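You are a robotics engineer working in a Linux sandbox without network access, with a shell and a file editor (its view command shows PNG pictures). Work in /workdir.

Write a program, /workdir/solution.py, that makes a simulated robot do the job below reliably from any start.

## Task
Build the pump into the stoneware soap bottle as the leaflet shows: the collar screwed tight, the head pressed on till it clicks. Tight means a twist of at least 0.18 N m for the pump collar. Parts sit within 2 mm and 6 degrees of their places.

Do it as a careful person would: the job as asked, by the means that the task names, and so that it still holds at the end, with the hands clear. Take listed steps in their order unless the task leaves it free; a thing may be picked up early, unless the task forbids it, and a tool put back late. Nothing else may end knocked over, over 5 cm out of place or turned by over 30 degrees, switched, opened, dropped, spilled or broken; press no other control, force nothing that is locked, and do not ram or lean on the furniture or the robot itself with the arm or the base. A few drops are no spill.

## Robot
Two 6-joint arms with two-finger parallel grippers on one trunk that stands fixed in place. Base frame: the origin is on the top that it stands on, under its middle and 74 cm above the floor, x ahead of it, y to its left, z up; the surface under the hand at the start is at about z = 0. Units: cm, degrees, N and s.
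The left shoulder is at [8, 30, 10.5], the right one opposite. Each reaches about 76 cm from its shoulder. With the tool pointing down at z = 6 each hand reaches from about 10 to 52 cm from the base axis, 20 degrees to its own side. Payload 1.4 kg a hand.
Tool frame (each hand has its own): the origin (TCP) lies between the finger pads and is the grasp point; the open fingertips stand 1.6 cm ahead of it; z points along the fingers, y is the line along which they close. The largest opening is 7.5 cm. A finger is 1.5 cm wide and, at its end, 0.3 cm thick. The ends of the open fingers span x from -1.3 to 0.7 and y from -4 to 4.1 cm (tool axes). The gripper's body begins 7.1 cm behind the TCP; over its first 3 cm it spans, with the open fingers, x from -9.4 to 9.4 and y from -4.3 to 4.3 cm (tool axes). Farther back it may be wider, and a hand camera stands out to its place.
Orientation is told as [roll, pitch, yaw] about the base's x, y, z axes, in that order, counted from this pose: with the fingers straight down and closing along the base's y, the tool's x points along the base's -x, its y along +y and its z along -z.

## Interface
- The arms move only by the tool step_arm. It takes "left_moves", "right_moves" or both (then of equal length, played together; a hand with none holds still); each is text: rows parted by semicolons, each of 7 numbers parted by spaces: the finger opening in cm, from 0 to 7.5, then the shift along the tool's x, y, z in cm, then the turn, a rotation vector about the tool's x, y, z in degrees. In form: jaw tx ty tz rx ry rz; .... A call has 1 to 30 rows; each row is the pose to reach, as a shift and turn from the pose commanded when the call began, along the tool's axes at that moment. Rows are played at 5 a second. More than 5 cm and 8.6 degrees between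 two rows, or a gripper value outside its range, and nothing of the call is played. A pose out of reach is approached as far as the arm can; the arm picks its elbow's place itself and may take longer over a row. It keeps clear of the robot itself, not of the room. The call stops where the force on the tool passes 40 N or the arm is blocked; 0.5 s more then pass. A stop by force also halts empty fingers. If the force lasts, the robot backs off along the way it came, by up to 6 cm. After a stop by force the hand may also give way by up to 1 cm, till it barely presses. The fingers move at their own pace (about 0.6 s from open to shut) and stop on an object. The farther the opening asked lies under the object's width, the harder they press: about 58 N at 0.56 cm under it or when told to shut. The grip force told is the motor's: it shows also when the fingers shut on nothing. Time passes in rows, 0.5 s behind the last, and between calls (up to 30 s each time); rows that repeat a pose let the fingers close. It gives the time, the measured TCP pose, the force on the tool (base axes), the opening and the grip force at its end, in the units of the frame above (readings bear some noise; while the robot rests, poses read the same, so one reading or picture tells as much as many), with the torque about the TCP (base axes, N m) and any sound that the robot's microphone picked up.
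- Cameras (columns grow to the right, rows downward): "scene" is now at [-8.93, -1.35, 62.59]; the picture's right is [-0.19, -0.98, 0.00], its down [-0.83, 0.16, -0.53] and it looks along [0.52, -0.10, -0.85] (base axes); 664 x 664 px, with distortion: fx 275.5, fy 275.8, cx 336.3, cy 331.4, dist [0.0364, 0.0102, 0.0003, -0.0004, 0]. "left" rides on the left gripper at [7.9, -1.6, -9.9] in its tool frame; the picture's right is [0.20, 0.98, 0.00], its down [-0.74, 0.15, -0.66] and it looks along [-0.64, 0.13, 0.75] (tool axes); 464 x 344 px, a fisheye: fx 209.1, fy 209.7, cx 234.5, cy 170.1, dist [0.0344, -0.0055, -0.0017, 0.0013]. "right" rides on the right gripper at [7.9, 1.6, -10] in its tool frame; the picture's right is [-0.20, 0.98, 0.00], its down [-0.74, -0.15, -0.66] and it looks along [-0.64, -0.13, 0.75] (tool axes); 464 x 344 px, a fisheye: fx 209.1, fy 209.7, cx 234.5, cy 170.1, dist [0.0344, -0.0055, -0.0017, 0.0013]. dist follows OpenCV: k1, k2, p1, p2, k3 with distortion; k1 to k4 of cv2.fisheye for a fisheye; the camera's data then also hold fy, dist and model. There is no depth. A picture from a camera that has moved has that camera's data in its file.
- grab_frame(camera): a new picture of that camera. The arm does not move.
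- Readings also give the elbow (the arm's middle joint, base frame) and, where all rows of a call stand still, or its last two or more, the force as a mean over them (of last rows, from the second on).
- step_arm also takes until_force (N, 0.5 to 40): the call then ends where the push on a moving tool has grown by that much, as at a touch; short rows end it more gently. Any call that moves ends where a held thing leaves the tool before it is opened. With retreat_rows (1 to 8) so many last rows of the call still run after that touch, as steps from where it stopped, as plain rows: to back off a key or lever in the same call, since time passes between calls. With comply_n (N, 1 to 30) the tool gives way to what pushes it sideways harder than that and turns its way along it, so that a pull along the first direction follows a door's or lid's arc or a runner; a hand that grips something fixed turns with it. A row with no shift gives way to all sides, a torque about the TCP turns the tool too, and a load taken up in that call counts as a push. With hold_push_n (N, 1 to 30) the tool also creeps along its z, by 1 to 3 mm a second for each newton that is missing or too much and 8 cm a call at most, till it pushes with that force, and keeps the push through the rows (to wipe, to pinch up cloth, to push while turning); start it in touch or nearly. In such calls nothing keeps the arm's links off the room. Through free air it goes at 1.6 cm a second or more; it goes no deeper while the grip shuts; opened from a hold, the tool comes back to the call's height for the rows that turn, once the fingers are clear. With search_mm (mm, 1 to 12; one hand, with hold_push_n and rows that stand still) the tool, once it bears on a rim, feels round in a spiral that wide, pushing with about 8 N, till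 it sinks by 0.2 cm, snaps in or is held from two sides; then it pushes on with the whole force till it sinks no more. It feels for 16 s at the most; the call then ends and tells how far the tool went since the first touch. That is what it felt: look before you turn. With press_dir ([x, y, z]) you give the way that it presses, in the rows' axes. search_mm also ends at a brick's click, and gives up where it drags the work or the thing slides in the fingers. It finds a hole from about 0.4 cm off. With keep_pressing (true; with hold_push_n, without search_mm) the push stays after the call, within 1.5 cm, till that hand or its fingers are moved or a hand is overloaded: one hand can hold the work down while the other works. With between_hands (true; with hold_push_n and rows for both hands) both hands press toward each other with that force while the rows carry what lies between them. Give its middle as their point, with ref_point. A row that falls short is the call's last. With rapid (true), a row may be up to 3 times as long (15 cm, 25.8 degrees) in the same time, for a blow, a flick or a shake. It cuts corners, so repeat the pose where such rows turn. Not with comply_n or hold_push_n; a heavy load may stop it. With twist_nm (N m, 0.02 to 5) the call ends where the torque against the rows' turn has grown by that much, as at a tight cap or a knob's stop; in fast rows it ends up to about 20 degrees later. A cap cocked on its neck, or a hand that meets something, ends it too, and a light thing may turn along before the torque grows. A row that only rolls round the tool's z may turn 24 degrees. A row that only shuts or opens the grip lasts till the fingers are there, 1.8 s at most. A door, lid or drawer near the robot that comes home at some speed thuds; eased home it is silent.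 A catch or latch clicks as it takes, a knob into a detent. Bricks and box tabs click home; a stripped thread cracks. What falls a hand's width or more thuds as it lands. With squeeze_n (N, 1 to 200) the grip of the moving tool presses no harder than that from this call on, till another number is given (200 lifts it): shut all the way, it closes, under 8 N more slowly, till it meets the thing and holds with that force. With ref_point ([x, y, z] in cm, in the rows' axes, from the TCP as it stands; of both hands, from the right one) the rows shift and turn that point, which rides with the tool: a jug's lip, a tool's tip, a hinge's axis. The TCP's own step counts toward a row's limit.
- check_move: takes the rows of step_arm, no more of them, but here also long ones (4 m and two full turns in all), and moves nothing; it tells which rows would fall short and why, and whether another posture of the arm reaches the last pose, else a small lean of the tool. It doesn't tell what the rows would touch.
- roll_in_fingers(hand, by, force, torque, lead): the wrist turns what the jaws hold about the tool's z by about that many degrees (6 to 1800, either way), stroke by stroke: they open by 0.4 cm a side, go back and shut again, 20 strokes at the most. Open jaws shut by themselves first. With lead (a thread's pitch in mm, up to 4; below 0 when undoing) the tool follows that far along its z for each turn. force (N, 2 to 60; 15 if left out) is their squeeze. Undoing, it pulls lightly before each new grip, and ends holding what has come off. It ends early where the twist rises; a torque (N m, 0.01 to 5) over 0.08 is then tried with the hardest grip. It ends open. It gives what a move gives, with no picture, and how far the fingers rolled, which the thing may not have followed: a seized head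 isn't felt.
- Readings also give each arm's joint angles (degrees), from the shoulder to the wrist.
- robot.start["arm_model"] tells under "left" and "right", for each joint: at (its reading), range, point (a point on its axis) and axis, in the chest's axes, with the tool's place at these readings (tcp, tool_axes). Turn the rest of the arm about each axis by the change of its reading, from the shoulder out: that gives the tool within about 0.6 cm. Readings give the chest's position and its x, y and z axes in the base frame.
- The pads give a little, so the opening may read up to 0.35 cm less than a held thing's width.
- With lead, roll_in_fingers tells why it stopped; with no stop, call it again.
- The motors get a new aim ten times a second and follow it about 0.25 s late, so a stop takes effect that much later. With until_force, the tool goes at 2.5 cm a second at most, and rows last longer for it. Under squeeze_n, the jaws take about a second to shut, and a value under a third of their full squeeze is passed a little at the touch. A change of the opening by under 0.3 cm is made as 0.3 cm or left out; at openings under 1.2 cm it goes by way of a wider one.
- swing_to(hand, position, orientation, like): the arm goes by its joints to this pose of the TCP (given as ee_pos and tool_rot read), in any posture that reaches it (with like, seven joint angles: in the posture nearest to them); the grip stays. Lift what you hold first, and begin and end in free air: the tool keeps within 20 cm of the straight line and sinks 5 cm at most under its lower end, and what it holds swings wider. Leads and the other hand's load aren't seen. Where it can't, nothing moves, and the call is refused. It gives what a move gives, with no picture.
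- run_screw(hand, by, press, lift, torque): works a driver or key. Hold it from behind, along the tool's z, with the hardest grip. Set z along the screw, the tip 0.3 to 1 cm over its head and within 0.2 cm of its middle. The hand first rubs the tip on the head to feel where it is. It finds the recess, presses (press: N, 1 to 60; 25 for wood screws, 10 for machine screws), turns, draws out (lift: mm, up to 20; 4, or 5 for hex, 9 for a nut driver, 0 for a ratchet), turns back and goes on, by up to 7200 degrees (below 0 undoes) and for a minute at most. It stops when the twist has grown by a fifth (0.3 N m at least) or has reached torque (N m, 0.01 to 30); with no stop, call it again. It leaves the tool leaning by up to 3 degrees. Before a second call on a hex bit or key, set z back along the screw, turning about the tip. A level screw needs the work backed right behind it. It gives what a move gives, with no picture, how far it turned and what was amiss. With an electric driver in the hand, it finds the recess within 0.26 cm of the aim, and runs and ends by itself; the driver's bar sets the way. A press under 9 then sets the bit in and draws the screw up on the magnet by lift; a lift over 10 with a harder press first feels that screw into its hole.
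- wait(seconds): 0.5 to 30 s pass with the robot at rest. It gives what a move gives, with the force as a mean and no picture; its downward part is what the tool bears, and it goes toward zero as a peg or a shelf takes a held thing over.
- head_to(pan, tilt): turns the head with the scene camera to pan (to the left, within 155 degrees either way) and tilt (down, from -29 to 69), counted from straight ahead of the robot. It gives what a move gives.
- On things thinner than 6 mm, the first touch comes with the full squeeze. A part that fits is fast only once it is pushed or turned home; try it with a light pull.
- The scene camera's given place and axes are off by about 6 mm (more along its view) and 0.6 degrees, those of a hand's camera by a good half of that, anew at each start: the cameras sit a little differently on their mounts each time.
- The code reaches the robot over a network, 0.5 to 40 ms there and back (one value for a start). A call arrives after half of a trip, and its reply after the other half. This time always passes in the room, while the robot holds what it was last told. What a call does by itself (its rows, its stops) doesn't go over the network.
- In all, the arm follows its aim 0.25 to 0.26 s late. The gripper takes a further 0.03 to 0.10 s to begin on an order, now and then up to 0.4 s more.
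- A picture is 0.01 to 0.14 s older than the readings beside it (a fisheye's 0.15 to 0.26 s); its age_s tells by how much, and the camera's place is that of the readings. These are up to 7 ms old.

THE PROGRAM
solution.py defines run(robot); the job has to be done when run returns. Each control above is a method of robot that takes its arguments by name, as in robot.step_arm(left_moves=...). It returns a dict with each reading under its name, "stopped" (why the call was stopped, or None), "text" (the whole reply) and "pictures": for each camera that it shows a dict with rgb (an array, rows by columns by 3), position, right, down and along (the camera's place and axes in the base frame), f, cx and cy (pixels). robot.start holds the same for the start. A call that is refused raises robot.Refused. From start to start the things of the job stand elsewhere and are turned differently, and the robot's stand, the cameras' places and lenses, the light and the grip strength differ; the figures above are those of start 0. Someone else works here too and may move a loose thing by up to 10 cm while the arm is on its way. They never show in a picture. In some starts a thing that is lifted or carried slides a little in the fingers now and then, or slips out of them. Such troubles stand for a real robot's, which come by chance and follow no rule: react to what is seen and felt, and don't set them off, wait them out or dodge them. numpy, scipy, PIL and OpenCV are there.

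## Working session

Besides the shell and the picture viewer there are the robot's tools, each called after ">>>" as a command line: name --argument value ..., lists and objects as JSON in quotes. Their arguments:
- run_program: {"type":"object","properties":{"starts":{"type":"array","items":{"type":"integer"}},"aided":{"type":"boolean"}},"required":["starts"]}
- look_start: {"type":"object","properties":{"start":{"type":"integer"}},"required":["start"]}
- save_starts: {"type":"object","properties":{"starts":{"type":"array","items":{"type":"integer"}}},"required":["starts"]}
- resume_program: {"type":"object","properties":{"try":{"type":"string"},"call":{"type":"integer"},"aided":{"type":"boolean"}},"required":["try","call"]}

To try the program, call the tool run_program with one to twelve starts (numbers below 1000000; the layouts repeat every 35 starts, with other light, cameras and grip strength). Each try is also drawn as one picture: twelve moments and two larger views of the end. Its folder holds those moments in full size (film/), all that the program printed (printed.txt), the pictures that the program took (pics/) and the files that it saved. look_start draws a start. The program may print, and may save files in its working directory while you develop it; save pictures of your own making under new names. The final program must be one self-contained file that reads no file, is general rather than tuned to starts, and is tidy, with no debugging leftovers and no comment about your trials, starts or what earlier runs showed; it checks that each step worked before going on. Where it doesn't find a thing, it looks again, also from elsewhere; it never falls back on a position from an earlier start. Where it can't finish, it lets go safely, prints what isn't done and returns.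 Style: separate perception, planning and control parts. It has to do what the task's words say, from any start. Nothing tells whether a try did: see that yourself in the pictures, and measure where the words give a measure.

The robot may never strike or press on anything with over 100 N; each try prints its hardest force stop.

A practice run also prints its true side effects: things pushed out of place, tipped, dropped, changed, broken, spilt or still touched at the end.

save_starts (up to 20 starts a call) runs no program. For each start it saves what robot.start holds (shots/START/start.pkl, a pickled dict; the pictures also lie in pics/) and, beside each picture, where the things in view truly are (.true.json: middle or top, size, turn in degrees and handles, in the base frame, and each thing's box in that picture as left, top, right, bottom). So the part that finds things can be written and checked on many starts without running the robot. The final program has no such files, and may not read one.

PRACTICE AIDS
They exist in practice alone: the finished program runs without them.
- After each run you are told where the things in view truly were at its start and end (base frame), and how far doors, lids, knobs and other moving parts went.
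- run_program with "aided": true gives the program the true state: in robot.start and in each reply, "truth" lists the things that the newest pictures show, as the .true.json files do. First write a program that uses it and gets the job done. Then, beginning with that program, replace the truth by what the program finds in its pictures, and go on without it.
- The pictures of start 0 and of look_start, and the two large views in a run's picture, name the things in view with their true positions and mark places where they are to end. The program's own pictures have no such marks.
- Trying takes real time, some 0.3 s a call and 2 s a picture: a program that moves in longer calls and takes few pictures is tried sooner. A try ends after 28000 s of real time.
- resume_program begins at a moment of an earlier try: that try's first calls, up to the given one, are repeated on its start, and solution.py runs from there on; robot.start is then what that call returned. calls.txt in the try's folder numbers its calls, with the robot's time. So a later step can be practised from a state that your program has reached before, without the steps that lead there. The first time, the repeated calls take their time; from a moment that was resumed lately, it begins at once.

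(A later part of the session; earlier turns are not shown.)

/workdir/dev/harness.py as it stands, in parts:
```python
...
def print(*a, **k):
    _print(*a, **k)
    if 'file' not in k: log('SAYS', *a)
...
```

>>> run_program --starts '[3031,3032,3033,3034,3035,3036,3037,3038]'

```text
start 3031: the program ran to its end; ended at 927 s after 645 calls; force stops 0; side effects: none; picture: runs/066_start3031/film.png
truly, at the start (base frame, cm): stoneware bottle middle [35.8, -5.2, 6.4], turned 74.0 degrees; neck gasket middle [26.7, 6.4, 2.3], turned -90.0 degrees; pump barrel middle [44.1, -6.9, 2.2], turned -48.0 degrees; valve ball middle [26.2, -9.1, 2.9], turned -90.0 degrees; pump spring middle [45.3, 0.1, 2.3], turned 113.0 degrees; pump piston middle [32.3, 7.6, 3.0], turned 157.0 degrees; pump collar middle [45.4, -15.8, 2.7], turned 178.0 degrees; pump head middle [16.4, -16.2, 1.4], turned -87.0 degrees; salts carton middle [54.5, 55.5, 1.0], turned -175.0 degrees; blue work board middle [32.2, -1.2, 2.4], turned -90.0 degrees; soap pump leaflet middle [65.2, -7.8, 13.3], turned -89.0 degrees; lavender soap middle [54.0, 63.5, 1.1], turned 175.0 degrees; nail brush middle [66.0, 55.5, 1.1], turned 170.0 degrees; gift box leaflet middle [35.1, 70.0, 13.3], turned 90.0 degrees; upper deck middle [18.5, 65.0, 1.0], turned -90.0 degrees; boat funnel middle [9.5, 58.5, 2.2], turned -90.0 degrees
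truly, at the end (base frame, cm): stoneware bottle middle [35.8, -5.1, 6.4], turned 72.0 degrees; pump piston middle [35.8, -5.2, 13.4], turned 150.0 degrees; pump collar middle [35.8, -5.1, 11.9], turned -160.0 degrees; pump head middle [36.9, -4.1, 15.3], turned 133.0 degrees; blue work board middle [32.2, -1.2, 2.4], turned -90.0 degrees; upper deck middle [18.5, 65.0, 1.0], turned -90.0 degrees; salts carton middle [54.5, 55.5, 1.0], turned -175.0 degrees; gift box leaflet middle [35.1, 70.0, 13.3], turned 90.0 degrees
The pump is built.

start 3032: the program ran to its end; ended at 957 s after 613 calls; force stops 0; side effects: none; picture: runs/066_start3032/film.png
truly, at the start (base frame, cm): stoneware bottle middle [30.7, 8.3, 6.4], turned 115.0 degrees; neck gasket middle [21.2, 12.0, 2.3], turned -87.0 degrees; pump barrel middle [39.8, -2.9, 2.2], turned -121.0 degrees; valve ball middle [21.6, -3.5, 2.9], turned -87.0 degrees; pump spring middle [42.6, -7.2, 1.1], turned -127.0 degrees; pump piston middle [22.4, 1.7, 3.0], turned -100.0 degrees; pump collar middle [41.6, -12.7, 2.7], turned 7.0 degrees; pump head middle [33.3, -19.7, 1.1], turned -82.0 degrees; blue work board middle [27.1, 4.8, 2.4], turned -87.0 degrees; soap pump leaflet middle [58.7, 4.0, 13.3], turned -88.0 degrees; salts carton middle [49.5, 65.5, 1.0], turned -175.0 degrees; nail brush middle [61.0, 65.5, 1.1], turned 170.0 degrees
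truly, at the end (base frame, cm): stoneware bottle middle [30.9, 8.2, 6.4], turned 115.0 degrees; pump piston middle [30.9, 8.2, 13.4], turned 158.0 degrees; pump collar middle [30.9, 8.2, 11.9], turned -38.0 degrees; pump head middle [29.9, 9.3, 15.4], turned -138.0 degrees; blue work board middle [27.1, 4.8, 2.4], turned -87.0 degrees; soap pump leaflet middle [58.7, 4.0, 13.3], turned -88.0 degrees
The pump is built.

start 3033: the program ran to its end; ended at 555 s after 257 calls; force stops 0; side effects: none; picture: runs/066_start3033/film.png
truly, at the start (base frame, cm): stoneware bottle middle [40.8, 10.2, 6.4], turned 60.0 degrees; neck gasket middle [27.8, 11.4, 2.3], turned -90.0 degrees; pump barrel middle [44.4, -6.5, 2.2], turned 28.0 degrees; valve ball middle [27.3, -4.1, 2.9], turned -90.0 degrees; pump spring middle [19.7, 15.5, 2.3], turned -170.0 degrees; pump piston middle [28.9, 0.0, 3.0], turned -118.0 degrees; pump collar middle [42.2, -19.1, 1.9], turned 4.0 degrees; pump head middle [33.6, -14.0, 2.3], turned 92.0 degrees; blue work board middle [33.3, 3.9, 2.4], turned -90.0 degrees; soap pump leaflet middle [62.9, 6.8, 13.3], turned -87.0 degrees; salts carton middle [54.5, 65.5, 1.0], turned -175.0 degrees
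truly, at the end (base frame, cm): stoneware bottle middle [39.6, 1.2, 4.0], turned 52.0 degrees; neck gasket middle [34.2, -1.1, 1.4], turned -140.0 degrees; pump barrel middle [44.4, -6.5, 2.2], turned 27.0 degrees; valve ball middle [27.3, -4.1, 2.9], turned -90.0 degrees; pump spring middle [19.7, 15.5, 2.3], turned -170.0 degrees; pump piston middle [28.9, 0.0, 3.0], turned -118.0 degrees; pump collar middle [42.2, -19.1, 1.9], turned 4.0 degrees; pump head middle [33.6, -14.0, 2.3], turned 92.0 degrees; blue work board middle [33.3, 3.9, 2.4], turned -90.0 degrees; soap pump leaflet middle [62.9, 6.8, 13.3], turned -87.0 degrees
the bottle is not where it was
the bottle is not where it was
the bottle is not where it was
the bottle is not where it was
the bottle is not where it was
the bottle is not where it was
the bottle is not where it was
the bottle is not where it was
the bottle is not where it was
the bottle is not where it was
the bottle is not where it was
the bottle is not where it was
the bottle is not where it was
the bottle is not where it was
the bottle is not where it was
the gasket could not be fitted
Not done: gasket, barrel, ball, spring, piston, collar, head

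start 3034: the program ran to its end; ended at 1066 s after 725 calls; force stops 0; side effects: none; picture: runs/066_start3034/film.png
truly, at the start (base frame, cm): stoneware bottle middle [36.7, 2.7, 6.4], turned -1.0 degrees; neck gasket middle [27.5, 4.5, 2.3], turned -90.0 degrees; pump barrel middle [11.7, -3.9, 1.0], turned 64.0 degrees; valve ball middle [27.0, -11.0, 2.9], turned -90.0 degrees; pump spring middle [34.4, 15.7, 2.3], turned 64.0 degrees; pump piston middle [33.1, -10.7, 3.0], turned -91.0 degrees; pump collar middle [26.3, -26.0, 1.8], turned 10.0 degrees; pump head middle [44.4, -5.9, 2.3], turned 75.0 degrees; blue work board middle [33.0, -3.0, 2.4], turned -90.0 degrees; salts carton middle [54.5, 55.5, 1.0], turned -175.0 degrees; soap pump leaflet middle [63.3, 2.3, 13.3], turned -89.0 degrees; lavender soap middle [54.0, 63.5, 1.1], turned 175.0 degrees; nail brush middle [66.0, 55.5, 1.1], turned 170.0 degrees; gift box leaflet middle [35.1, 70.0, 13.3], turned 90.0 degrees; upper deck middle [18.5, 65.0, 1.0], turned -90.0 degrees; boat funnel middle [9.5, 58.5, 2.2], turned -90.0 degrees
truly, at the end (base frame, cm): stoneware bottle middle [36.6, 2.4, 6.4], turned -3.0 degrees; pump piston middle [36.6, 2.4, 13.4], turned -158.0 degrees; pump collar middle [36.6, 2.4, 11.9], turned 121.0 degrees; pump head middle [37.4, 1.1, 15.3], turned 31.0 degrees; blue work board middle [33.0, -3.0, 2.4], turned -90.0 degrees; upper deck middle [18.5, 65.0, 1.0], turned -90.0 degrees; salts carton middle [54.5, 55.5, 1.0], turned -175.0 degrees; gift box leaflet middle [35.1, 70.0, 13.3], turned 90.0 degrees; lavender soap middle [54.0, 63.5, 1.1], turned 175.0 degrees
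The pump is built.

start 3035: the program ran to its end; ended at 921 s after 633 calls; force stops 0; side effects: none; picture: runs/066_start3035/film.png
truly, at the start (base frame, cm): stoneware bottle middle [34.6, 4.0, 6.4], turned -89.0 degrees; neck gasket middle [28.0, 11.5, 2.3], turned -89.0 degrees; pump barrel middle [26.5, 2.8, 2.2], turned -91.0 degrees; valve ball middle [27.7, -4.0, 2.9], turned -89.0 degrees; pump spring middle [43.6, -0.1, 2.3], turned -73.0 degrees; pump piston middle [38.8, 12.5, 3.0], turned -150.0 degrees; pump collar middle [46.7, 7.6, 2.7], turned -85.0 degrees; pump head middle [35.5, -17.2, 1.1], turned 111.0 degrees; blue work board middle [33.6, 4.0, 2.4], turned -89.0 degrees; soap pump leaflet middle [63.5, 8.3, 13.3], turned -89.0 degrees; salts carton middle [54.5, 60.5, 1.0], turned -175.0 degrees; nail brush middle [66.0, 60.5, 1.1], turned 170.0 degrees; lavender soap middle [54.0, 68.5, 1.1], turned 175.0 degrees
truly, at the end (base frame, cm): stoneware bottle middle [34.6, 4.0, 6.4], turned -92.0 degrees; pump piston middle [34.6, 4.1, 13.4], turned -110.0 degrees; pump collar middle [34.6, 4.0, 11.9], turned -61.0 degrees; pump head middle [36.2, 3.7, 15.3], turned 78.0 degrees; blue work board middle [33.6, 4.0, 2.4], turned -89.0 degrees; upper deck middle [18.5, 70.0, 1.0], turned -90.0 degrees; salts carton middle [54.5, 60.5, 1.0], turned -175.0 degrees
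The pump is built.

start 3036: the program ran to its end; ended at 217 s after 126 calls; force stops 0; side effects: pump gasket on the floor; picture: runs/066_start3036/film.png
truly, at the start (base frame, cm): stoneware bottle middle [35.7, 4.3, 6.4], turned -89.0 degrees; neck gasket middle [22.3, 8.5, 2.3], turned -92.0 degrees; pump barrel middle [38.6, 12.1, 2.2], turned 133.0 degrees; valve ball middle [21.4, -7.0, 2.9], turned -92.0 degrees; pump spring middle [41.1, 0.9, 2.3], turned -61.0 degrees; pump piston middle [30.2, -6.5, 3.0], turned -171.0 degrees; pump collar middle [14.6, -9.7, 2.7], turned -56.0 degrees; pump head middle [18.3, -0.3, 2.3], turned -45.0 degrees; blue work board middle [27.6, 0.8, 2.4], turned -92.0 degrees; salts carton middle [49.5, 60.5, 1.0], turned -175.0 degrees; soap pump leaflet middle [60.5, 0.3, 13.3], turned -94.0 degrees; nail brush middle [61.0, 60.5, 1.1], turned 170.0 degrees; lavender soap middle [49.0, 68.5, 1.1], turned 175.0 degrees
truly, at the end (base frame, cm): stoneware bottle middle [35.7, 4.3, 6.4], turned -89.0 degrees; pump barrel middle [27.7, 17.5, 2.3], turned 180.0 degrees; valve ball middle [21.4, -7.0, 2.9], turned -92.0 degrees; pump spring middle [41.1, 0.9, 2.3], turned -61.0 degrees; pump piston middle [30.2, -6.5, 3.0], turned -171.0 degrees; pump collar middle [14.6, -9.7, 2.7], turned -56.0 degrees; pump head middle [18.3, -0.3, 2.3], turned -45.0 degrees; blue work board middle [27.6, 0.8, 2.4], turned -92.0 degrees; salts carton middle [49.5, 60.5, 1.0], turned -175.0 degrees; upper deck middle [13.5, 70.0, 1.0], turned -90.0 degrees
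the gasket is no longer in its place
there is no place to put the barrel
Not done: gasket, barrel, ball, spring, piston, collar, head

start 3037: the program ran to its end; ended at 1029 s after 713 calls; force stops 0; side effects: none; picture: runs/066_start3037/film.png
truly, at the start (base frame, cm): stoneware bottle middle [38.2, -10.7, 6.4], turned 167.0 degrees; neck gasket middle [26.3, -2.5, 2.3], turned -93.0 degrees; pump barrel middle [20.1, -4.3, 2.3], turned 57.0 degrees; valve ball middle [25.0, -18.0, 2.9], turned -93.0 degrees; pump spring middle [40.8, -1.7, 2.3], turned -131.0 degrees; pump piston middle [31.5, -9.9, 3.0], turned 24.0 degrees; pump collar middle [21.0, 7.2, 2.7], turned -20.0 degrees; pump head middle [29.7, -26.8, 2.3], turned 3.0 degrees; soap pump leaflet middle [61.4, -18.3, 13.3], turned -91.0 degrees; blue work board middle [31.4, -10.3, 2.4], turned -93.0 degrees; salts carton middle [54.5, 45.5, 1.0], turned -175.0 degrees; lavender soap middle [54.0, 53.5, 1.1], turned 175.0 degrees; gift box leaflet middle [35.1, 60.0, 13.3], turned 90.0 degrees; upper deck middle [18.5, 55.0, 1.0], turned -90.0 degrees; balm tin middle [65.5, 53.5, 1.0], turned 90.0 degrees; boat funnel middle [9.5, 48.5, 2.2], turned -90.0 degrees
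truly, at the end (base frame, cm): stoneware bottle middle [38.5, -10.6, 6.4], turned 163.0 degrees; pump piston middle [38.5, -10.6, 13.4], turned 172.0 degrees; pump collar middle [38.5, -10.6, 11.9], turned -20.0 degrees; pump head middle [37.0, -10.2, 15.4], turned -102.0 degrees; blue work board middle [31.4, -10.3, 2.4], turned -93.0 degrees; upper deck middle [18.5, 55.0, 1.0], turned -90.0 degrees; gift box leaflet middle [35.1, 60.0, 13.3], turned 90.0 degrees; salts carton middle [54.5, 45.5, 1.0], turned -175.0 degrees; soap pump leaflet middle [61.4, -18.3, 13.3], turned -91.0 degrees; lavender soap middle [54.0, 53.5, 1.1], turned 175.0 degrees
the collar has slipped out of the fingers
The pump is built.

start 3038: the program ran to its end; ended at 1062 s after 740 calls; force stops 0; side effects: none; picture: runs/066_start3038/film.png
truly, at the start (base frame, cm): stoneware bottle middle [37.7, 3.6, 6.4], turned -97.0 degrees; neck gasket middle [27.1, 11.5, 2.3], turned -83.0 degrees; pump barrel middle [25.4, 25.7, 1.5], turned 66.0 degrees; valve ball middle [28.5, -4.0, 2.9], turned -83.0 degrees; pump spring middle [16.9, 16.8, 1.1], turned 67.0 degrees; pump piston middle [31.2, -1.3, 3.0], turned 147.0 degrees; pump collar middle [46.4, 10.9, 2.7], turned 174.0 degrees; pump head middle [38.6, -8.6, 2.3], turned 123.0 degrees; blue work board middle [33.5, 4.7, 2.4], turned -83.0 degrees; soap pump leaflet middle [62.4, 4.9, 13.3], turned -94.0 degrees; salts carton middle [54.5, 60.5, 1.0], turned -175.0 degrees; lavender soap middle [54.0, 68.5, 1.1], turned 175.0 degrees
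truly, at the end (base frame, cm): stoneware bottle middle [37.6, 3.7, 6.4], turned -100.0 degrees; pump piston middle [37.6, 3.7, 13.4], turned 136.0 degrees; pump collar middle [37.6, 3.7, 11.9], turned 168.0 degrees; pump head middle [39.2, 3.4, 15.3], turned 78.0 degrees; blue work board middle [33.5, 4.7, 2.4], turned -83.0 degrees; upper deck middle [18.5, 70.0, 1.0], turned -90.0 degrees; salts carton middle [54.5, 60.5, 1.0], turned -175.0 degrees; soap pump leaflet middle [62.4, 4.9, 13.3], turned -94.0 degrees
the spring is not where it was seen
the spring has lodged in the barrel's mouth
The pump is built.
```

```bash
cd /workdir; cat tmp/pl.py; python3 tmp/pl.py 066_start3033 30 130 | cut -c1-170
```

```text
import sys,glob,json
run=sys.argv[1]
pics=sorted((int(f.split('/')[-1].split('_')[0]),f) for f in glob.glob('/workdir/runs/%s/pics/*.png'%run))[3:]
calls=[l.split() for l in open('/workdir/runs/%s/calls.txt'%run) if l[0].isdigit()]
k=0; out=[]
for c in calls:
    p=''
    if c[3]=='grab_frame' and k<len(pics):
        f=pics[k][1]; k+=1; d=json.load(open(f[:-4]+'.json')); p=f.split('/')[-1][:-4]+('' if 'scene' in f else str([round(x) for x in d['position']]).replace(' ',''))
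    if int(sys.argv[2])<=int(c[0])<=int(sys.argv[3]): out.append('%s@%s:%s'%(c[0],c[1].split('.')[0],p or c[3][:2]))
print(' '.join(out))
30@48:st 31@48:034_right[25,-12,27] 32@48:035_scene 33@51:st 34@51:037_right[44,-21,22] 35@51:038_scene 36@58:st 37@58:041_scene 38@65:042_scene 39@69:st 40@69:044_left[2
```

View /workdir/runs/066_start3033/film.png

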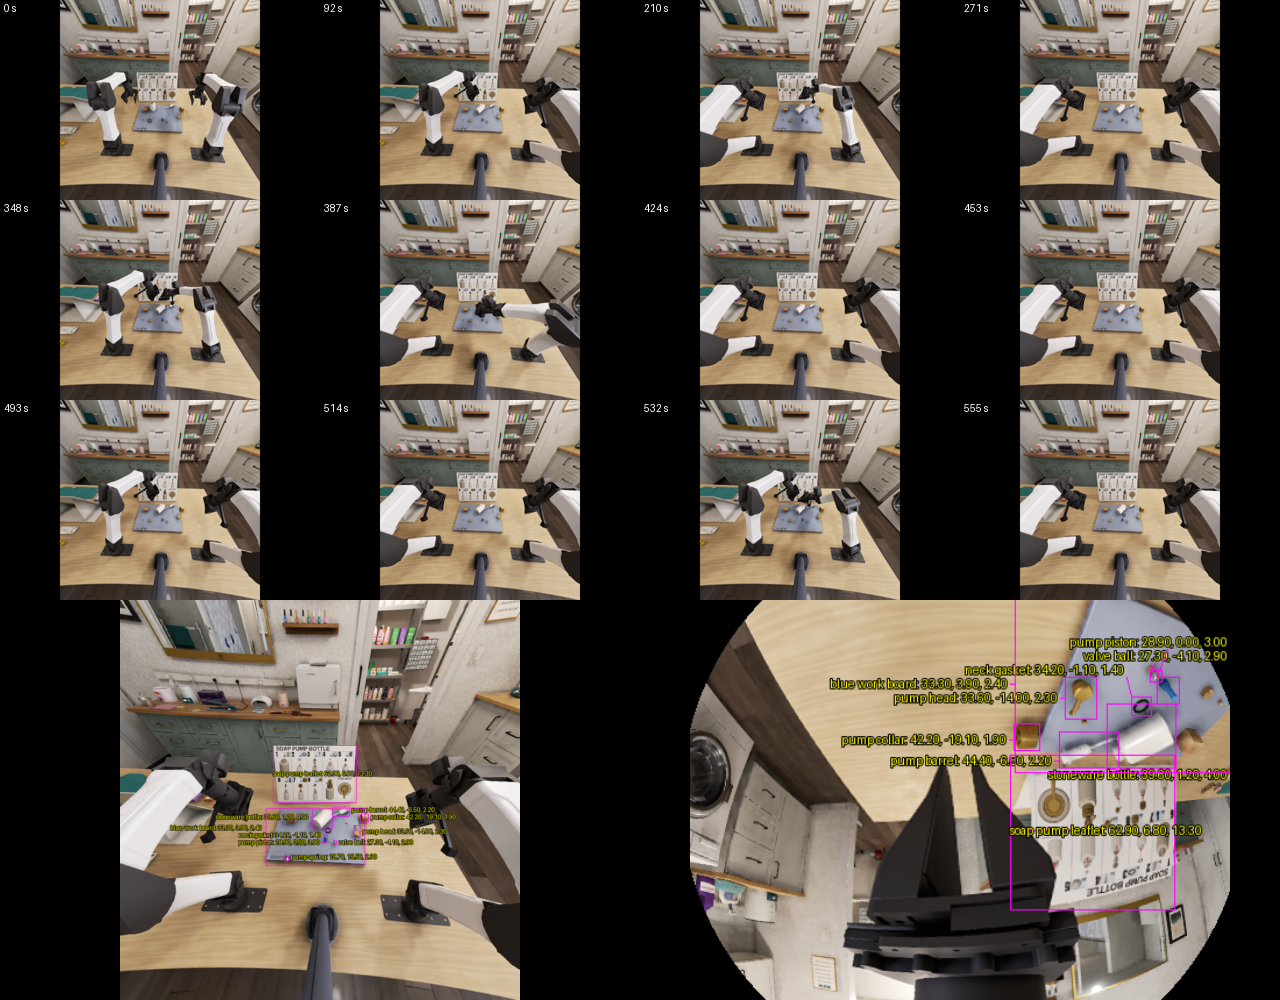

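```bash
cd /workdir && python3 tmp/pl.py 066_start3033 0 85 | fold -w 200; cat tmp/v5.py; head -5 runs/066_start3033/calls.txt; grep -v "step_arm\|grab_frame\|wait" runs/066_start3033/calls.txt | head
```

```text
1@1:sw 2@2:sw 3@2:003_scene 4@5:st 5@5:005_scene 6@9:st 7@9:007_left[15,32,25] 8@10:st 9@10:009_left[15,32,25] 10@11:010_right[16,-31,25] 11@12:st 12@12:013_right[16,-31,25] 13@12:014_scene 14@16:015_
scene 15@20:st 16@20:017_left[21,23,21] 17@20:018_scene 18@27:st 19@30:st 20@30:022_left[41,12,25] 21@30:023_scene 22@34:st 23@34:025_left[21,7,21] 24@34:026_scene 25@38:st 26@39:028_scene 27@42:st 28
@42:030_right[10,-11,23] 29@43:031_scene 30@48:st 31@48:034_right[25,-12,27] 32@48:035_scene 33@51:st 34@51:037_right[44,-21,22] 35@51:038_scene 36@58:st 37@58:041_scene 38@65:042_scene 39@69:st 40@69
:044_left[22,15,15] 41@72:st 42@72:047_scene 43@77:st 44@77:049_left[19,19,12] 45@78:st 46@80:st 47@82:st 48@84:st 49@84:056_scene 50@91:st 51@92:059_scene 52@99:st 53@100:st 54@101:st 55@101:064_righ
t[36,-3,16] 56@103:st 57@104:st 58@104:067_scene 59@110:st 60@110:070_scene 61@117:st 62@118:st 63@118:074_scene 64@119:075_scene 65@124:st 66@125:077_scene 67@132:st 68@135:st 69@136:st 70@136:082_ri
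ght[40,-5,17] 71@138:st 72@139:st 73@139:085_scene 74@145:st 75@145:087_scene 76@152:st 77@154:st 78@154:091_scene 79@155:092_scene 80@161:st 81@162:094_scene 82@169:st 83@170:st 84@170:097_right[34,-
7,15] 85@172:st
import sys,cv2,glob,numpy as np
ims=[]
for spec in sys.argv[1:]:
    run,ids=spec.split(':')
    for i in ids.split(','):
        for f in glob.glob('/workdir/runs/%s/pics/%03d_*.png'%(run,int(i))):
            im=cv2.imread(f)
            if im.shape[0]>400: im=im[170:490,90:570]
            im=cv2.resize(im,(480,320),interpolation=cv2.INTER_AREA)
            cv2.putText(im,run[-4:]+' '+f.split('/')[-1][:-4],(2,14),0,0.5,(0,0,255),1); ims.append(im)
ims+=[0*ims[0]]*(-len(ims)%3)
cv2.imwrite('/workdir/tmp/v.png',np.vstack([np.hstack(ims[i:i+3]) for i in range(0,len(ims),3)]))
1 1.6 s swing_to
2 2.4 s swing_to
3 2.5 s grab_frame
4 5.9 s step_arm
5 5.9 s grab_frame
1 1.6 s swing_to
2 2.4 s swing_to
```

```bash
cd /workdir && python3 tmp/pl.py 066_start3036 30 130 | fold -w 200
```

```text
30@49:035_right[23,-14,24] 31@49:036_scene 32@56:st 33@57:st 34@57:040_right[30,-30,26] 35@57:041_scene 36@62:st 37@62:044_scene 38@70:045_scene 39@74:st 40@74:047_left[17,13,15] 41@77:048_scene 42@81
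:st 43@82:st 44@82:052_scene 45@88:st 46@88:055_right[23,-2,12] 47@89:st 48@92:st 49@94:st 50@94:060_scene 51@101:st 52@102:063_scene 53@108:st 54@109:st 55@109:067_left[41,28,16] 56@110:068_scene 57@
111:st 58@112:wa 59@112:071_left[41,28,16] 60@112:072_right[24,4,23] 61@114:st 62@115:wa 63@115:075_left[41,28,16] 64@115:076_right[24,4,21] 65@117:st 66@118:wa 67@118:080_left[41,28,16] 68@118:081_ri
ght[24,4,20] 69@120:st 70@121:st 71@123:st 72@124:st 73@126:st 74@127:st 75@128:wa 76@128:090_left[41,28,16] 77@129:091_right[24,4,20] 78@130:st 79@133:st 80@134:wa 81@134:096_left[41,28,16] 82@134:09
7_right[24,3,23] 83@134:098_scene 84@140:st 85@141:100_scene 86@144:st 87@144:102_left[39,25,16] 88@145:103_scene 89@150:st 90@150:105_left[29,14,13] 91@152:st 92@152:107_scene 93@156:st 94@156:109_le
ft[37,10,17] 95@158:st 96@159:st 97@163:st 98@165:st 99@166:st 100@168:st 101@168:117_scene 102@175:st 103@177:st 104@177:120_scene 105@181:st 106@183:st 107@183:123_right[32,-15,19] 108@183:124_scene
 109@184:st 110@185:wa 111@185:127_right[32,-15,19] 112@185:128_left[30,14,18] 113@187:st 114@189:st 115@189:131_scene 116@196:st 117@198:st 118@200:st 119@201:st 120@203:st 121@204:st 122@206:st 123@
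206:140_scene 124@212:st 125@212:142_scene 126@216:st
```

```bash
cd /workdir && python3 tmp/v5.py 066_start3033:38,41,42,44,47,49,56,59,64
```

```text
(no output)
```

View /workdir/tmp/v.png

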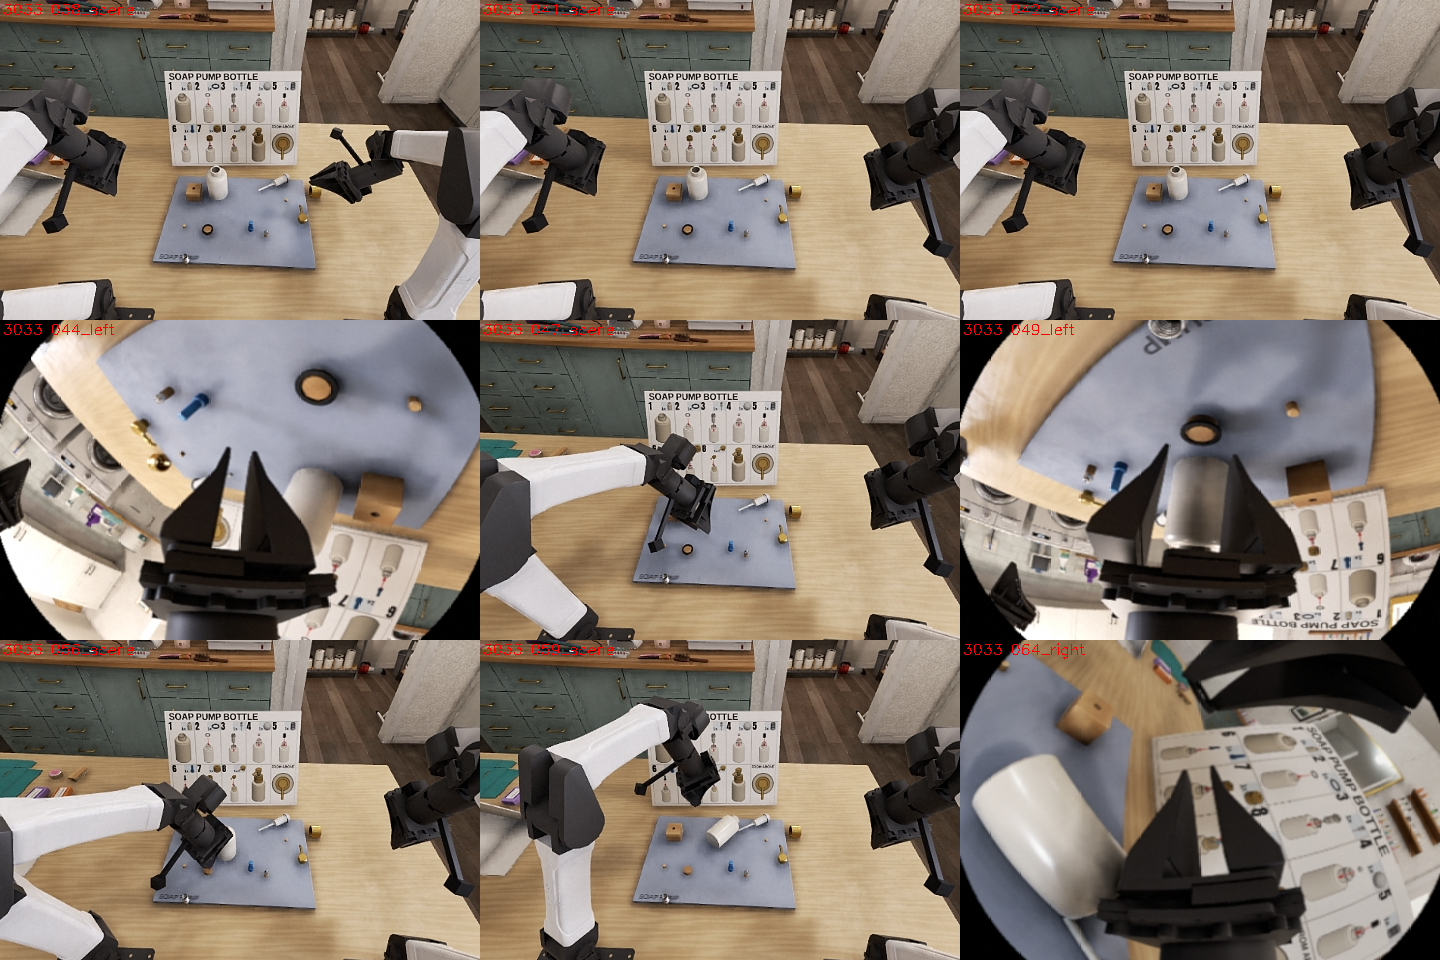

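```bash
cd /workdir && python3 tmp/v5.py 066_start3036:71,72,80,81,90,91,96,97,98 && grep -n "def bottle_has_moved" -B22 -A32 src/36_finder.py
```

```text
516-        if at is not None:
517-            gasket.pose, gasket.cov = at, spread(0.1, 3)
518-            self.eyes.measure([gasket], pictures, (3, 2, 2))
519-        return at is not None
520-
521-    def _outlined_bottle(self, picture, doubt, reaches):
522-        """A copy of the bottle, fitted to its edges in a picture."""
523-        bottle = self.room.things["bottle"]
524-        standing = pose([*bottle.position[:2], self.room.floor(bottle.position)])
525-        trial = Thing(BOTTLE, standing, spread([doubt, doubt, 0.01], 0.1))
526-        fit([trial], [copy.copy(picture)], reaches, self.room.obstacles([bottle]))
527-        trial.support *= trial.points > 25
528-        return trial
529-
530-    def find_bottle(self, picture, least=0.4):
531-        """Looks for the bottle all over a picture; tells whether that much of its outline was found."""
532-        if not self.find(BOTTLE, [picture]):
533-            return False
534-        trial = self._outlined_bottle(picture, 0.7, (8, 3, 2))
535-        self.room.things["bottle"].pose = trial.pose
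536-        return trial.support > least
537-
538:    def bottle_has_moved(self):
539-        """Looks at the bottle with the scene camera, and follows it if someone has moved it."""
540-        bottle, picture = self.room.things["bottle"], self.eyes.look("scene")
541-        before, support = bottle.pose, self._outlined_bottle(picture, 0.15, (2, 2)).support
542-        if (support < 0.6 and self.find_bottle(picture, max(0.55, support + 0.15))
543-                and np.linalg.norm(bottle.position - before[:3, 3]) > 1.3):
544-            return True
545-        bottle.pose = before
546-        return False
```

View /workdir/tmp/v.png

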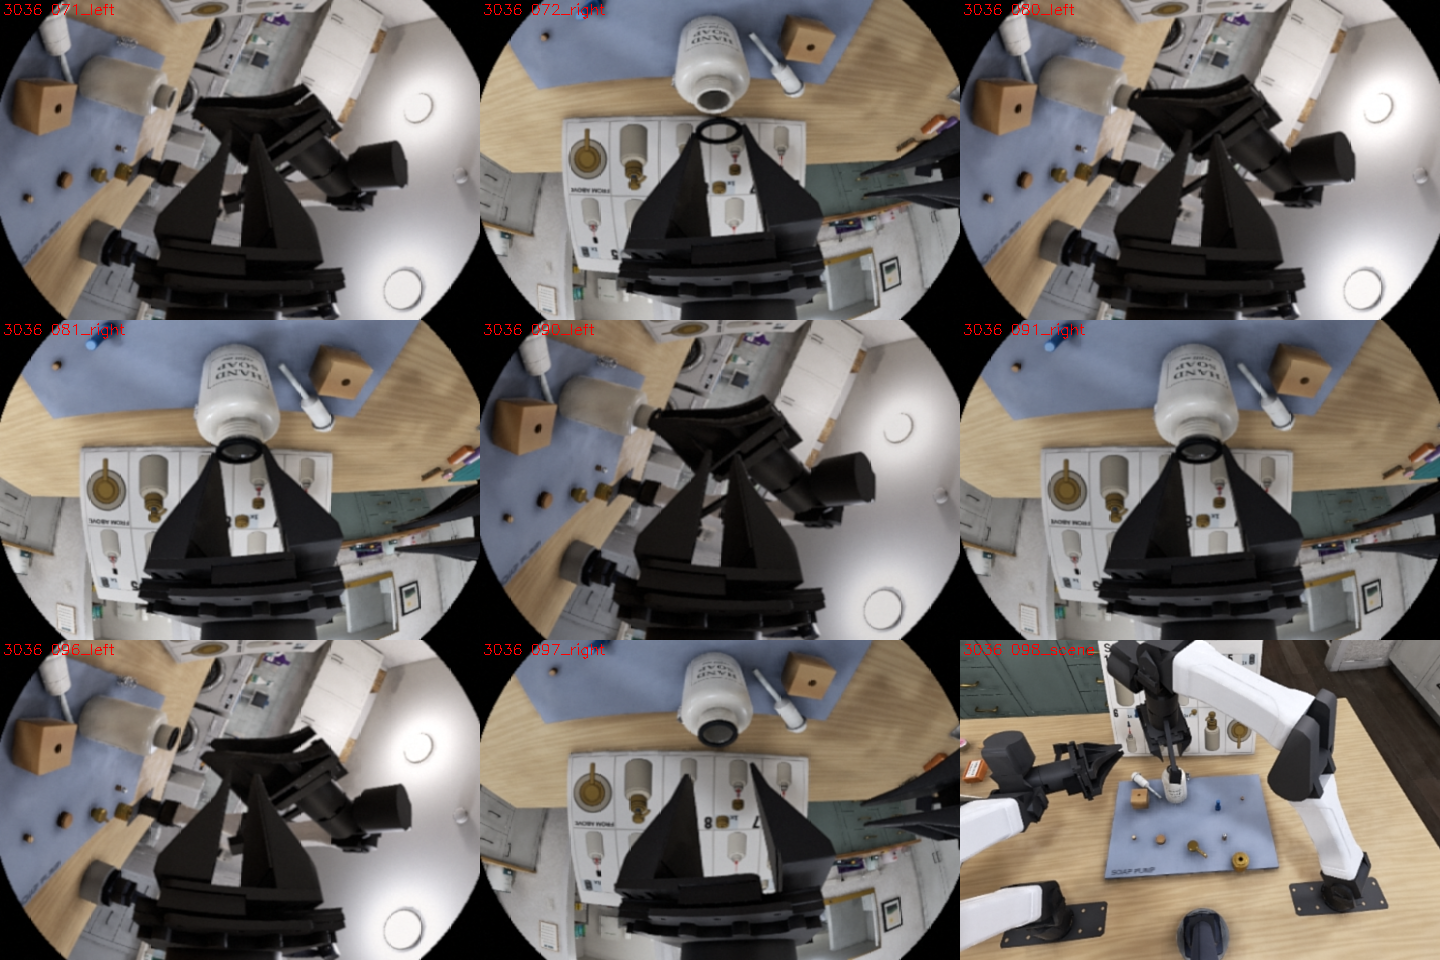

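```bash
cd /workdir && python3 tmp/v5.py 066_start3036:100,102,103,105,107,109,117,120,123
```

```text
(no output)
```

View /workdir/tmp/v.png

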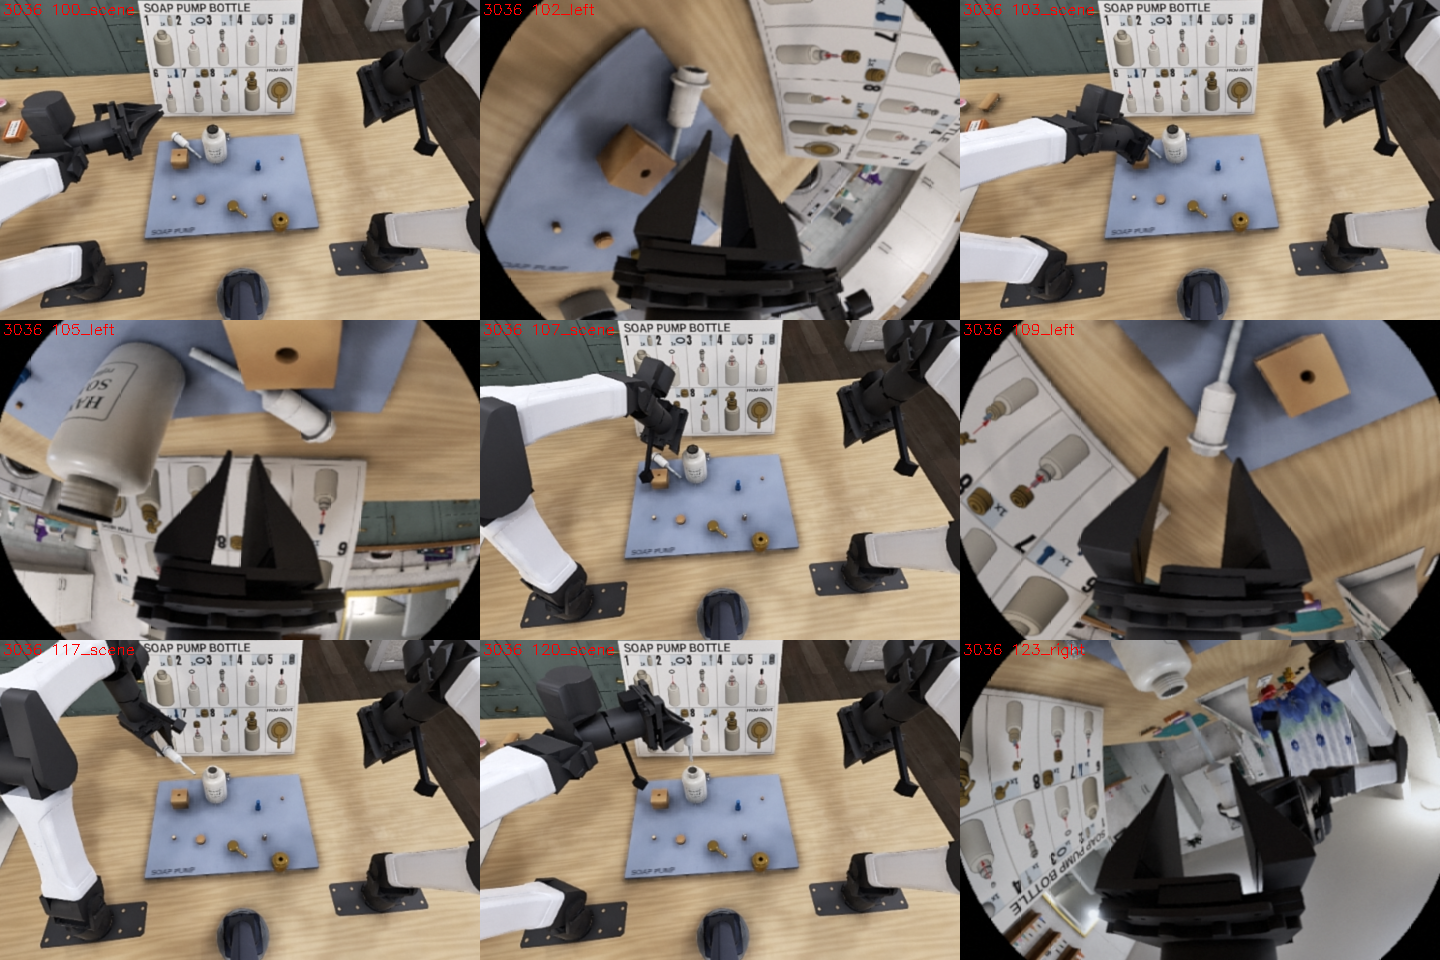

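```bash
cd /workdir && python3 - <<'E'
import cv2,numpy as np,glob
ims=[]
for i in (100,103,107,117,120,124):
    f=glob.glob('runs/066_start3036/pics/%03d_scene.png'%i)[0]
    im=cv2.imread(f)[250:360,250:360]
    im=cv2.resize(im,None,fx=4,fy=4,interpolation=cv2.INTER_CUBIC); cv2.putText(im,str(i),(4,20),0,0.7,(0,0,255),2); ims.append(im)
cv2.imwrite('tmp/v.png',np.vstack([np.hstack(ims[:3]),np.hstack(ims[3:])]))
E
ls runs/066_start3036 runs/066_start3036/film; sed -n 93,104p runs/066_start3036/calls.txt; cat tmp/st.py
```

```text
runs/066_start3036:
calls.txt
film
film.png
pics
printed.txt
solution.py

runs/066_start3036/film:
00_0s.png
01_13s.png
02_29s.png
03_41s.png
04_57s.png
05_77s.png
06_95s.png
07_108s.png
08_131s.png
09_163s.png
10_189s.png
11_217s.png
93 156.6 s step_arm
94 156.7 s grab_frame
95 158.4 s step_arm
96 159.9 s step_arm
97 163.1 s step_arm
98 165.0 s step_arm
99 166.8 s step_arm
100 168.5 s step_arm
101 168.6 s grab_frame
102 175.5 s step_arm
103 177.4 s step_arm
104 177.7 s grab_frame
import sys,pickle,glob,os
os.makedirs('/tmp/w',exist_ok=True);os.chdir('/tmp/w')
for f in sorted(glob.glob('/workdir/src/*.py'))+['/workdir/dev/harness.py']: exec(compile(open(f).read(),f,'exec'))
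class R: start={}
def load(run,call):
    return restore(R,'/workdir/runs/%s/state_%d.pkl'%(run,call))
def fits(run): return pickle.load(open('/workdir/runs/%s/trace.pkl'%run,'rb'))['fits']
_load=load
def load(run,call):
    job=_load(run,call); r=job.room
    if not hasattr(r,'extent'): r.extent,r.sides,r.leaflet_half=Room.NEAR,np.array([-47.,47.]),np.inf
    return job
```

View /workdir/tmp/v.png

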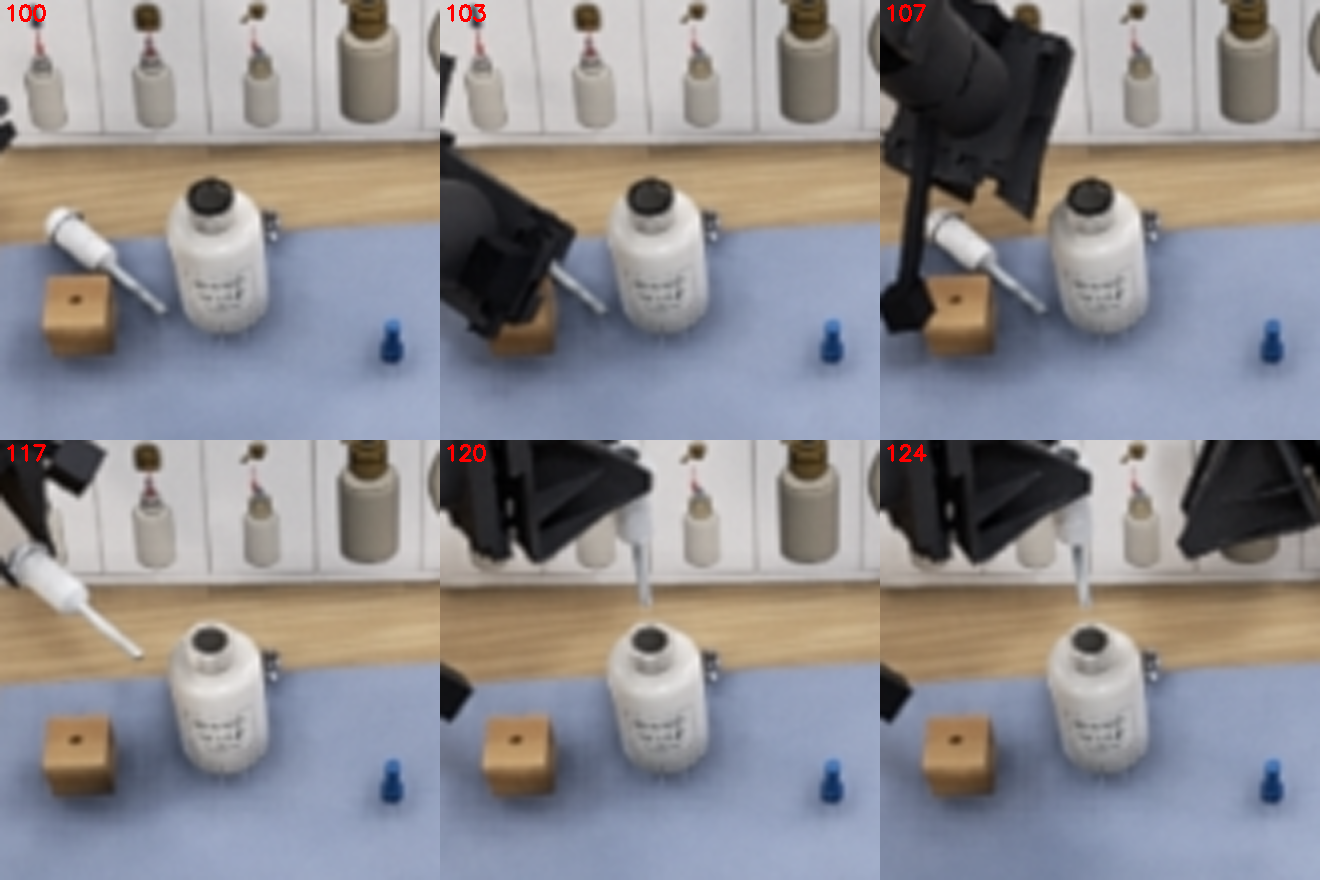

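```bash
cd /workdir && cat > solution.py <<'E'
import numpy as np
def run(robot):
    s=robot.start
    print({k:v for k,v in s.items() if k in ('time_s','left_ee_pos','left_tool_rot','left_joint angles','left_finger_gap')})
    print(s['text'][:900])
    for cam in ('scene','right'):
        r=robot.grab_frame(camera=cam)
        for t in r.get('truth',[]):
            if any(w in t['name'] for w in ('gasket','bottle','barrel')): print(cam,t['name'],t.get('middle'))
E
python3 -c "
import cv2
im=cv2.imread('runs/066_start3036/film/09_163s.png'); print(im.shape)
h=im.shape[0]; c=im[int(h*.25):int(h*.6),int(h*.25):int(h*.65)]
cv2.imwrite('tmp/v.png',cv2.resize(c,None,fx=900/c.shape[1],fy=900/c.shape[1],interpolation=cv2.INTER_CUBIC))"
```

```text
(400, 640, 3)
```

View /workdir/tmp/v.png

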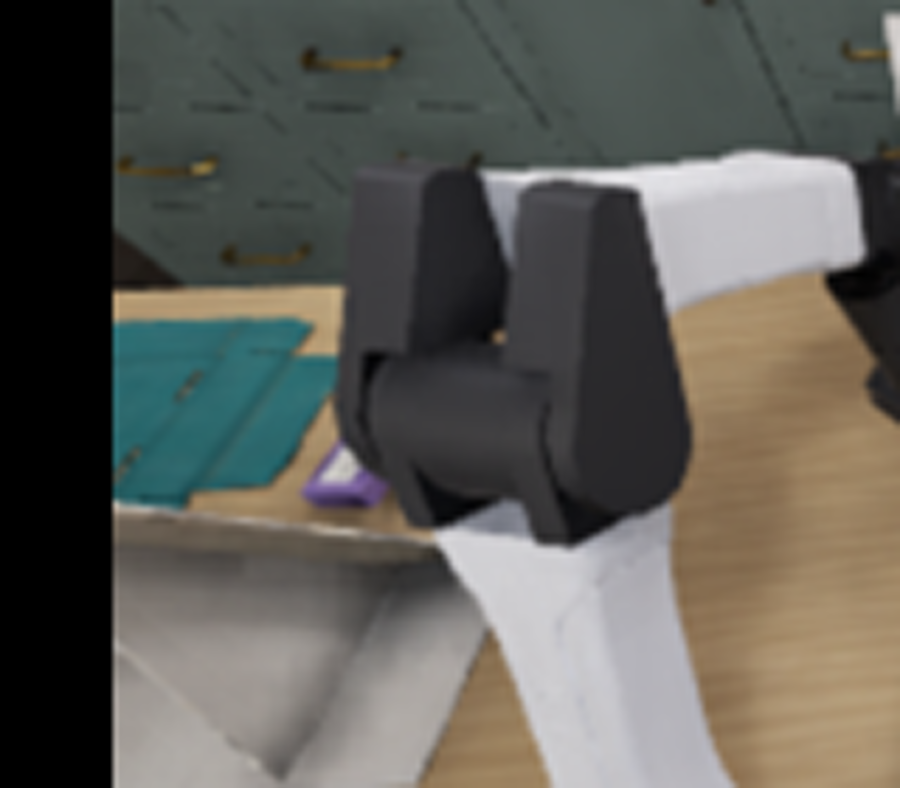

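>>> resume_program --try "066_start3036" --call 94 --aided true

```text
start 3036: the program ran to its end; ended at 157 s after 2 calls; force stops 0; side effects: none; picture: runs/067_start3036/film.png
truly, at the start (base frame, cm): stoneware bottle middle [35.7, 4.3, 6.4], turned -89.0 degrees; neck gasket middle [22.3, 8.5, 2.3], turned -92.0 degrees; pump barrel middle [38.6, 12.1, 2.2], turned 133.0 degrees; valve ball middle [21.4, -7.0, 2.9], turned -92.0 degrees; pump spring middle [41.1, 0.9, 2.3], turned -61.0 degrees; pump piston middle [30.2, -6.5, 3.0], turned -171.0 degrees; pump collar middle [14.6, -9.7, 2.7], turned -56.0 degrees; pump head middle [18.3, -0.3, 2.3], turned -45.0 degrees; blue work board middle [27.6, 0.8, 2.4], turned -92.0 degrees; salts carton middle [49.5, 60.5, 1.0], turned -175.0 degrees; soap pump leaflet middle [60.5, 0.3, 13.3], turned -94.0 degrees; nail brush middle [61.0, 60.5, 1.1], turned 170.0 degrees; lavender soap middle [49.0, 68.5, 1.1], turned 175.0 degrees
truly, at the end (base frame, cm): stoneware bottle middle [35.7, 4.3, 6.4], turned -89.0 degrees; neck gasket middle [35.8, 4.2, 11.8], turned 177.0 degrees; pump barrel middle [38.6, 12.1, 2.2], turned 133.0 degrees; valve ball middle [21.4, -7.0, 2.9], turned -92.0 degrees; pump spring middle [41.1, 0.9, 2.3], turned -61.0 degrees; pump piston middle [30.2, -6.5, 3.0], turned -171.0 degrees; pump collar middle [14.6, -9.7, 2.7], turned -56.0 degrees; pump head middle [18.3, -0.3, 2.3], turned -45.0 degrees; blue work board middle [27.6, 0.8, 2.4], turned -92.0 degrees; soap pump leaflet middle [60.5, 0.3, 13.3], turned -94.0 degrees
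{'time_s': 156.7, 'left_ee_pos': [41.87, 15.71, 6.51], 'left_tool_rot': [-3.7, 1.8, 40.2], 'left_finger_gap': 4.16, 'left_joint angles': [14.9, 29.5, 0.0, 81.5, 67.1, 86.4, 55.2]}
taken
scene stoneware bottle None
scene neck gasket None
scene pump barrel None
right stoneware bottle None
right neck gasket None
right pump barrel None
```

>>> resume_program --try "066_start3036" --call 97 --aided true

```text
start 3036: the program ran to its end; ended at 163 s after 2 calls; force stops 0; side effects: pump gasket on the floor; pump barrel is still touched; picture: runs/068_start3036/film.png
truly, at the start (base frame, cm): stoneware bottle middle [35.7, 4.3, 6.4], turned -89.0 degrees; neck gasket middle [22.3, 8.5, 2.3], turned -92.0 degrees; pump barrel middle [38.6, 12.1, 2.2], turned 133.0 degrees; valve ball middle [21.4, -7.0, 2.9], turned -92.0 degrees; pump spring middle [41.1, 0.9, 2.3], turned -61.0 degrees; pump piston middle [30.2, -6.5, 3.0], turned -171.0 degrees; pump collar middle [14.6, -9.7, 2.7], turned -56.0 degrees; pump head middle [18.3, -0.3, 2.3], turned -45.0 degrees; blue work board middle [27.6, 0.8, 2.4], turned -92.0 degrees; salts carton middle [49.5, 60.5, 1.0], turned -175.0 degrees; soap pump leaflet middle [60.5, 0.3, 13.3], turned -94.0 degrees; nail brush middle [61.0, 60.5, 1.1], turned 170.0 degrees; lavender soap middle [49.0, 68.5, 1.1], turned 175.0 degrees
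truly, at the end (base frame, cm): stoneware bottle middle [35.7, 4.3, 6.4], turned -89.0 degrees; pump barrel middle [38.5, 12.2, 2.2], turned 132.0 degrees; valve ball middle [21.4, -7.0, 2.9], turned -92.0 degrees; pump spring middle [41.1, 0.9, 2.3], turned -61.0 degrees; pump piston middle [30.2, -6.5, 3.0], turned -171.0 degrees; pump collar middle [14.6, -9.7, 2.7], turned -56.0 degrees; pump head middle [18.3, -0.3, 2.3], turned -45.0 degrees; blue work board middle [27.6, 0.8, 2.4], turned -92.0 degrees; soap pump leaflet middle [60.5, 0.3, 13.3], turned -94.0 degrees
{'time_s': 163.1, 'left_ee_pos': [41.87, 15.73, 3.21], 'left_tool_rot': [-2.5, 1.7, 40.4], 'left_finger_gap': 2.81, 'left_joint angles': [15.1, 31.6, 0.0, 85.7, 61.6, 87.1, 55.5]}
time_s: 163.1
left_ee_pos: [41.87, 15.73, 3.21]
left_tool_rot: [-2.5, 1.7, 40.4]
left_contact_force: [-1.2, 1.3, 2.1]
left_mean force: [-1.28, 0.29, 1.19]
left_moment: [-0.03, 0.01, 0.03]
left_finger_gap: 2.81
left_grasp_force: 17.0
left_joint angles: [15.1, 31.6, 0.0, 85.7, 61.6, 87.1, 55.5]
left_elbow: [21.3, 25.9, 32.99]
right_ee_pos: [28.41, -30.91, 19.73]
right_tool_rot: [-0.5, -26.5, 12.2]
right_contact_force: [1.0, 1.0, 1.5]
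right_mean force: [0.84, 0.18, 0.92]
right_moment: [-0.02, 0.0, -0.01]
right_finger_gap: 3.9
right_grasp_force: 0.1
right_joint angles: [-4.6, -22.2, 0.0, 106.8, 69.8, 83.1, -15.0]
right_elbow: [-2.01, -29.4, 34.88]
left joints allow a turn about the tool's z of: [180.0, -60.0]
chest position: [0.01, -0.0, 10.49]
chest axes: [[1.0, 0.0, 0.0], [0.0, 1.0, 0.0], [0.0, 0.0, 1.0]]
head pan, tilt: [-5.3, 56.2]
heard: thud, thud
scene stoneware bottle None
scene neck gasket None
scene pump barrel None
right stoneware bottle None
right pump barrel None
```

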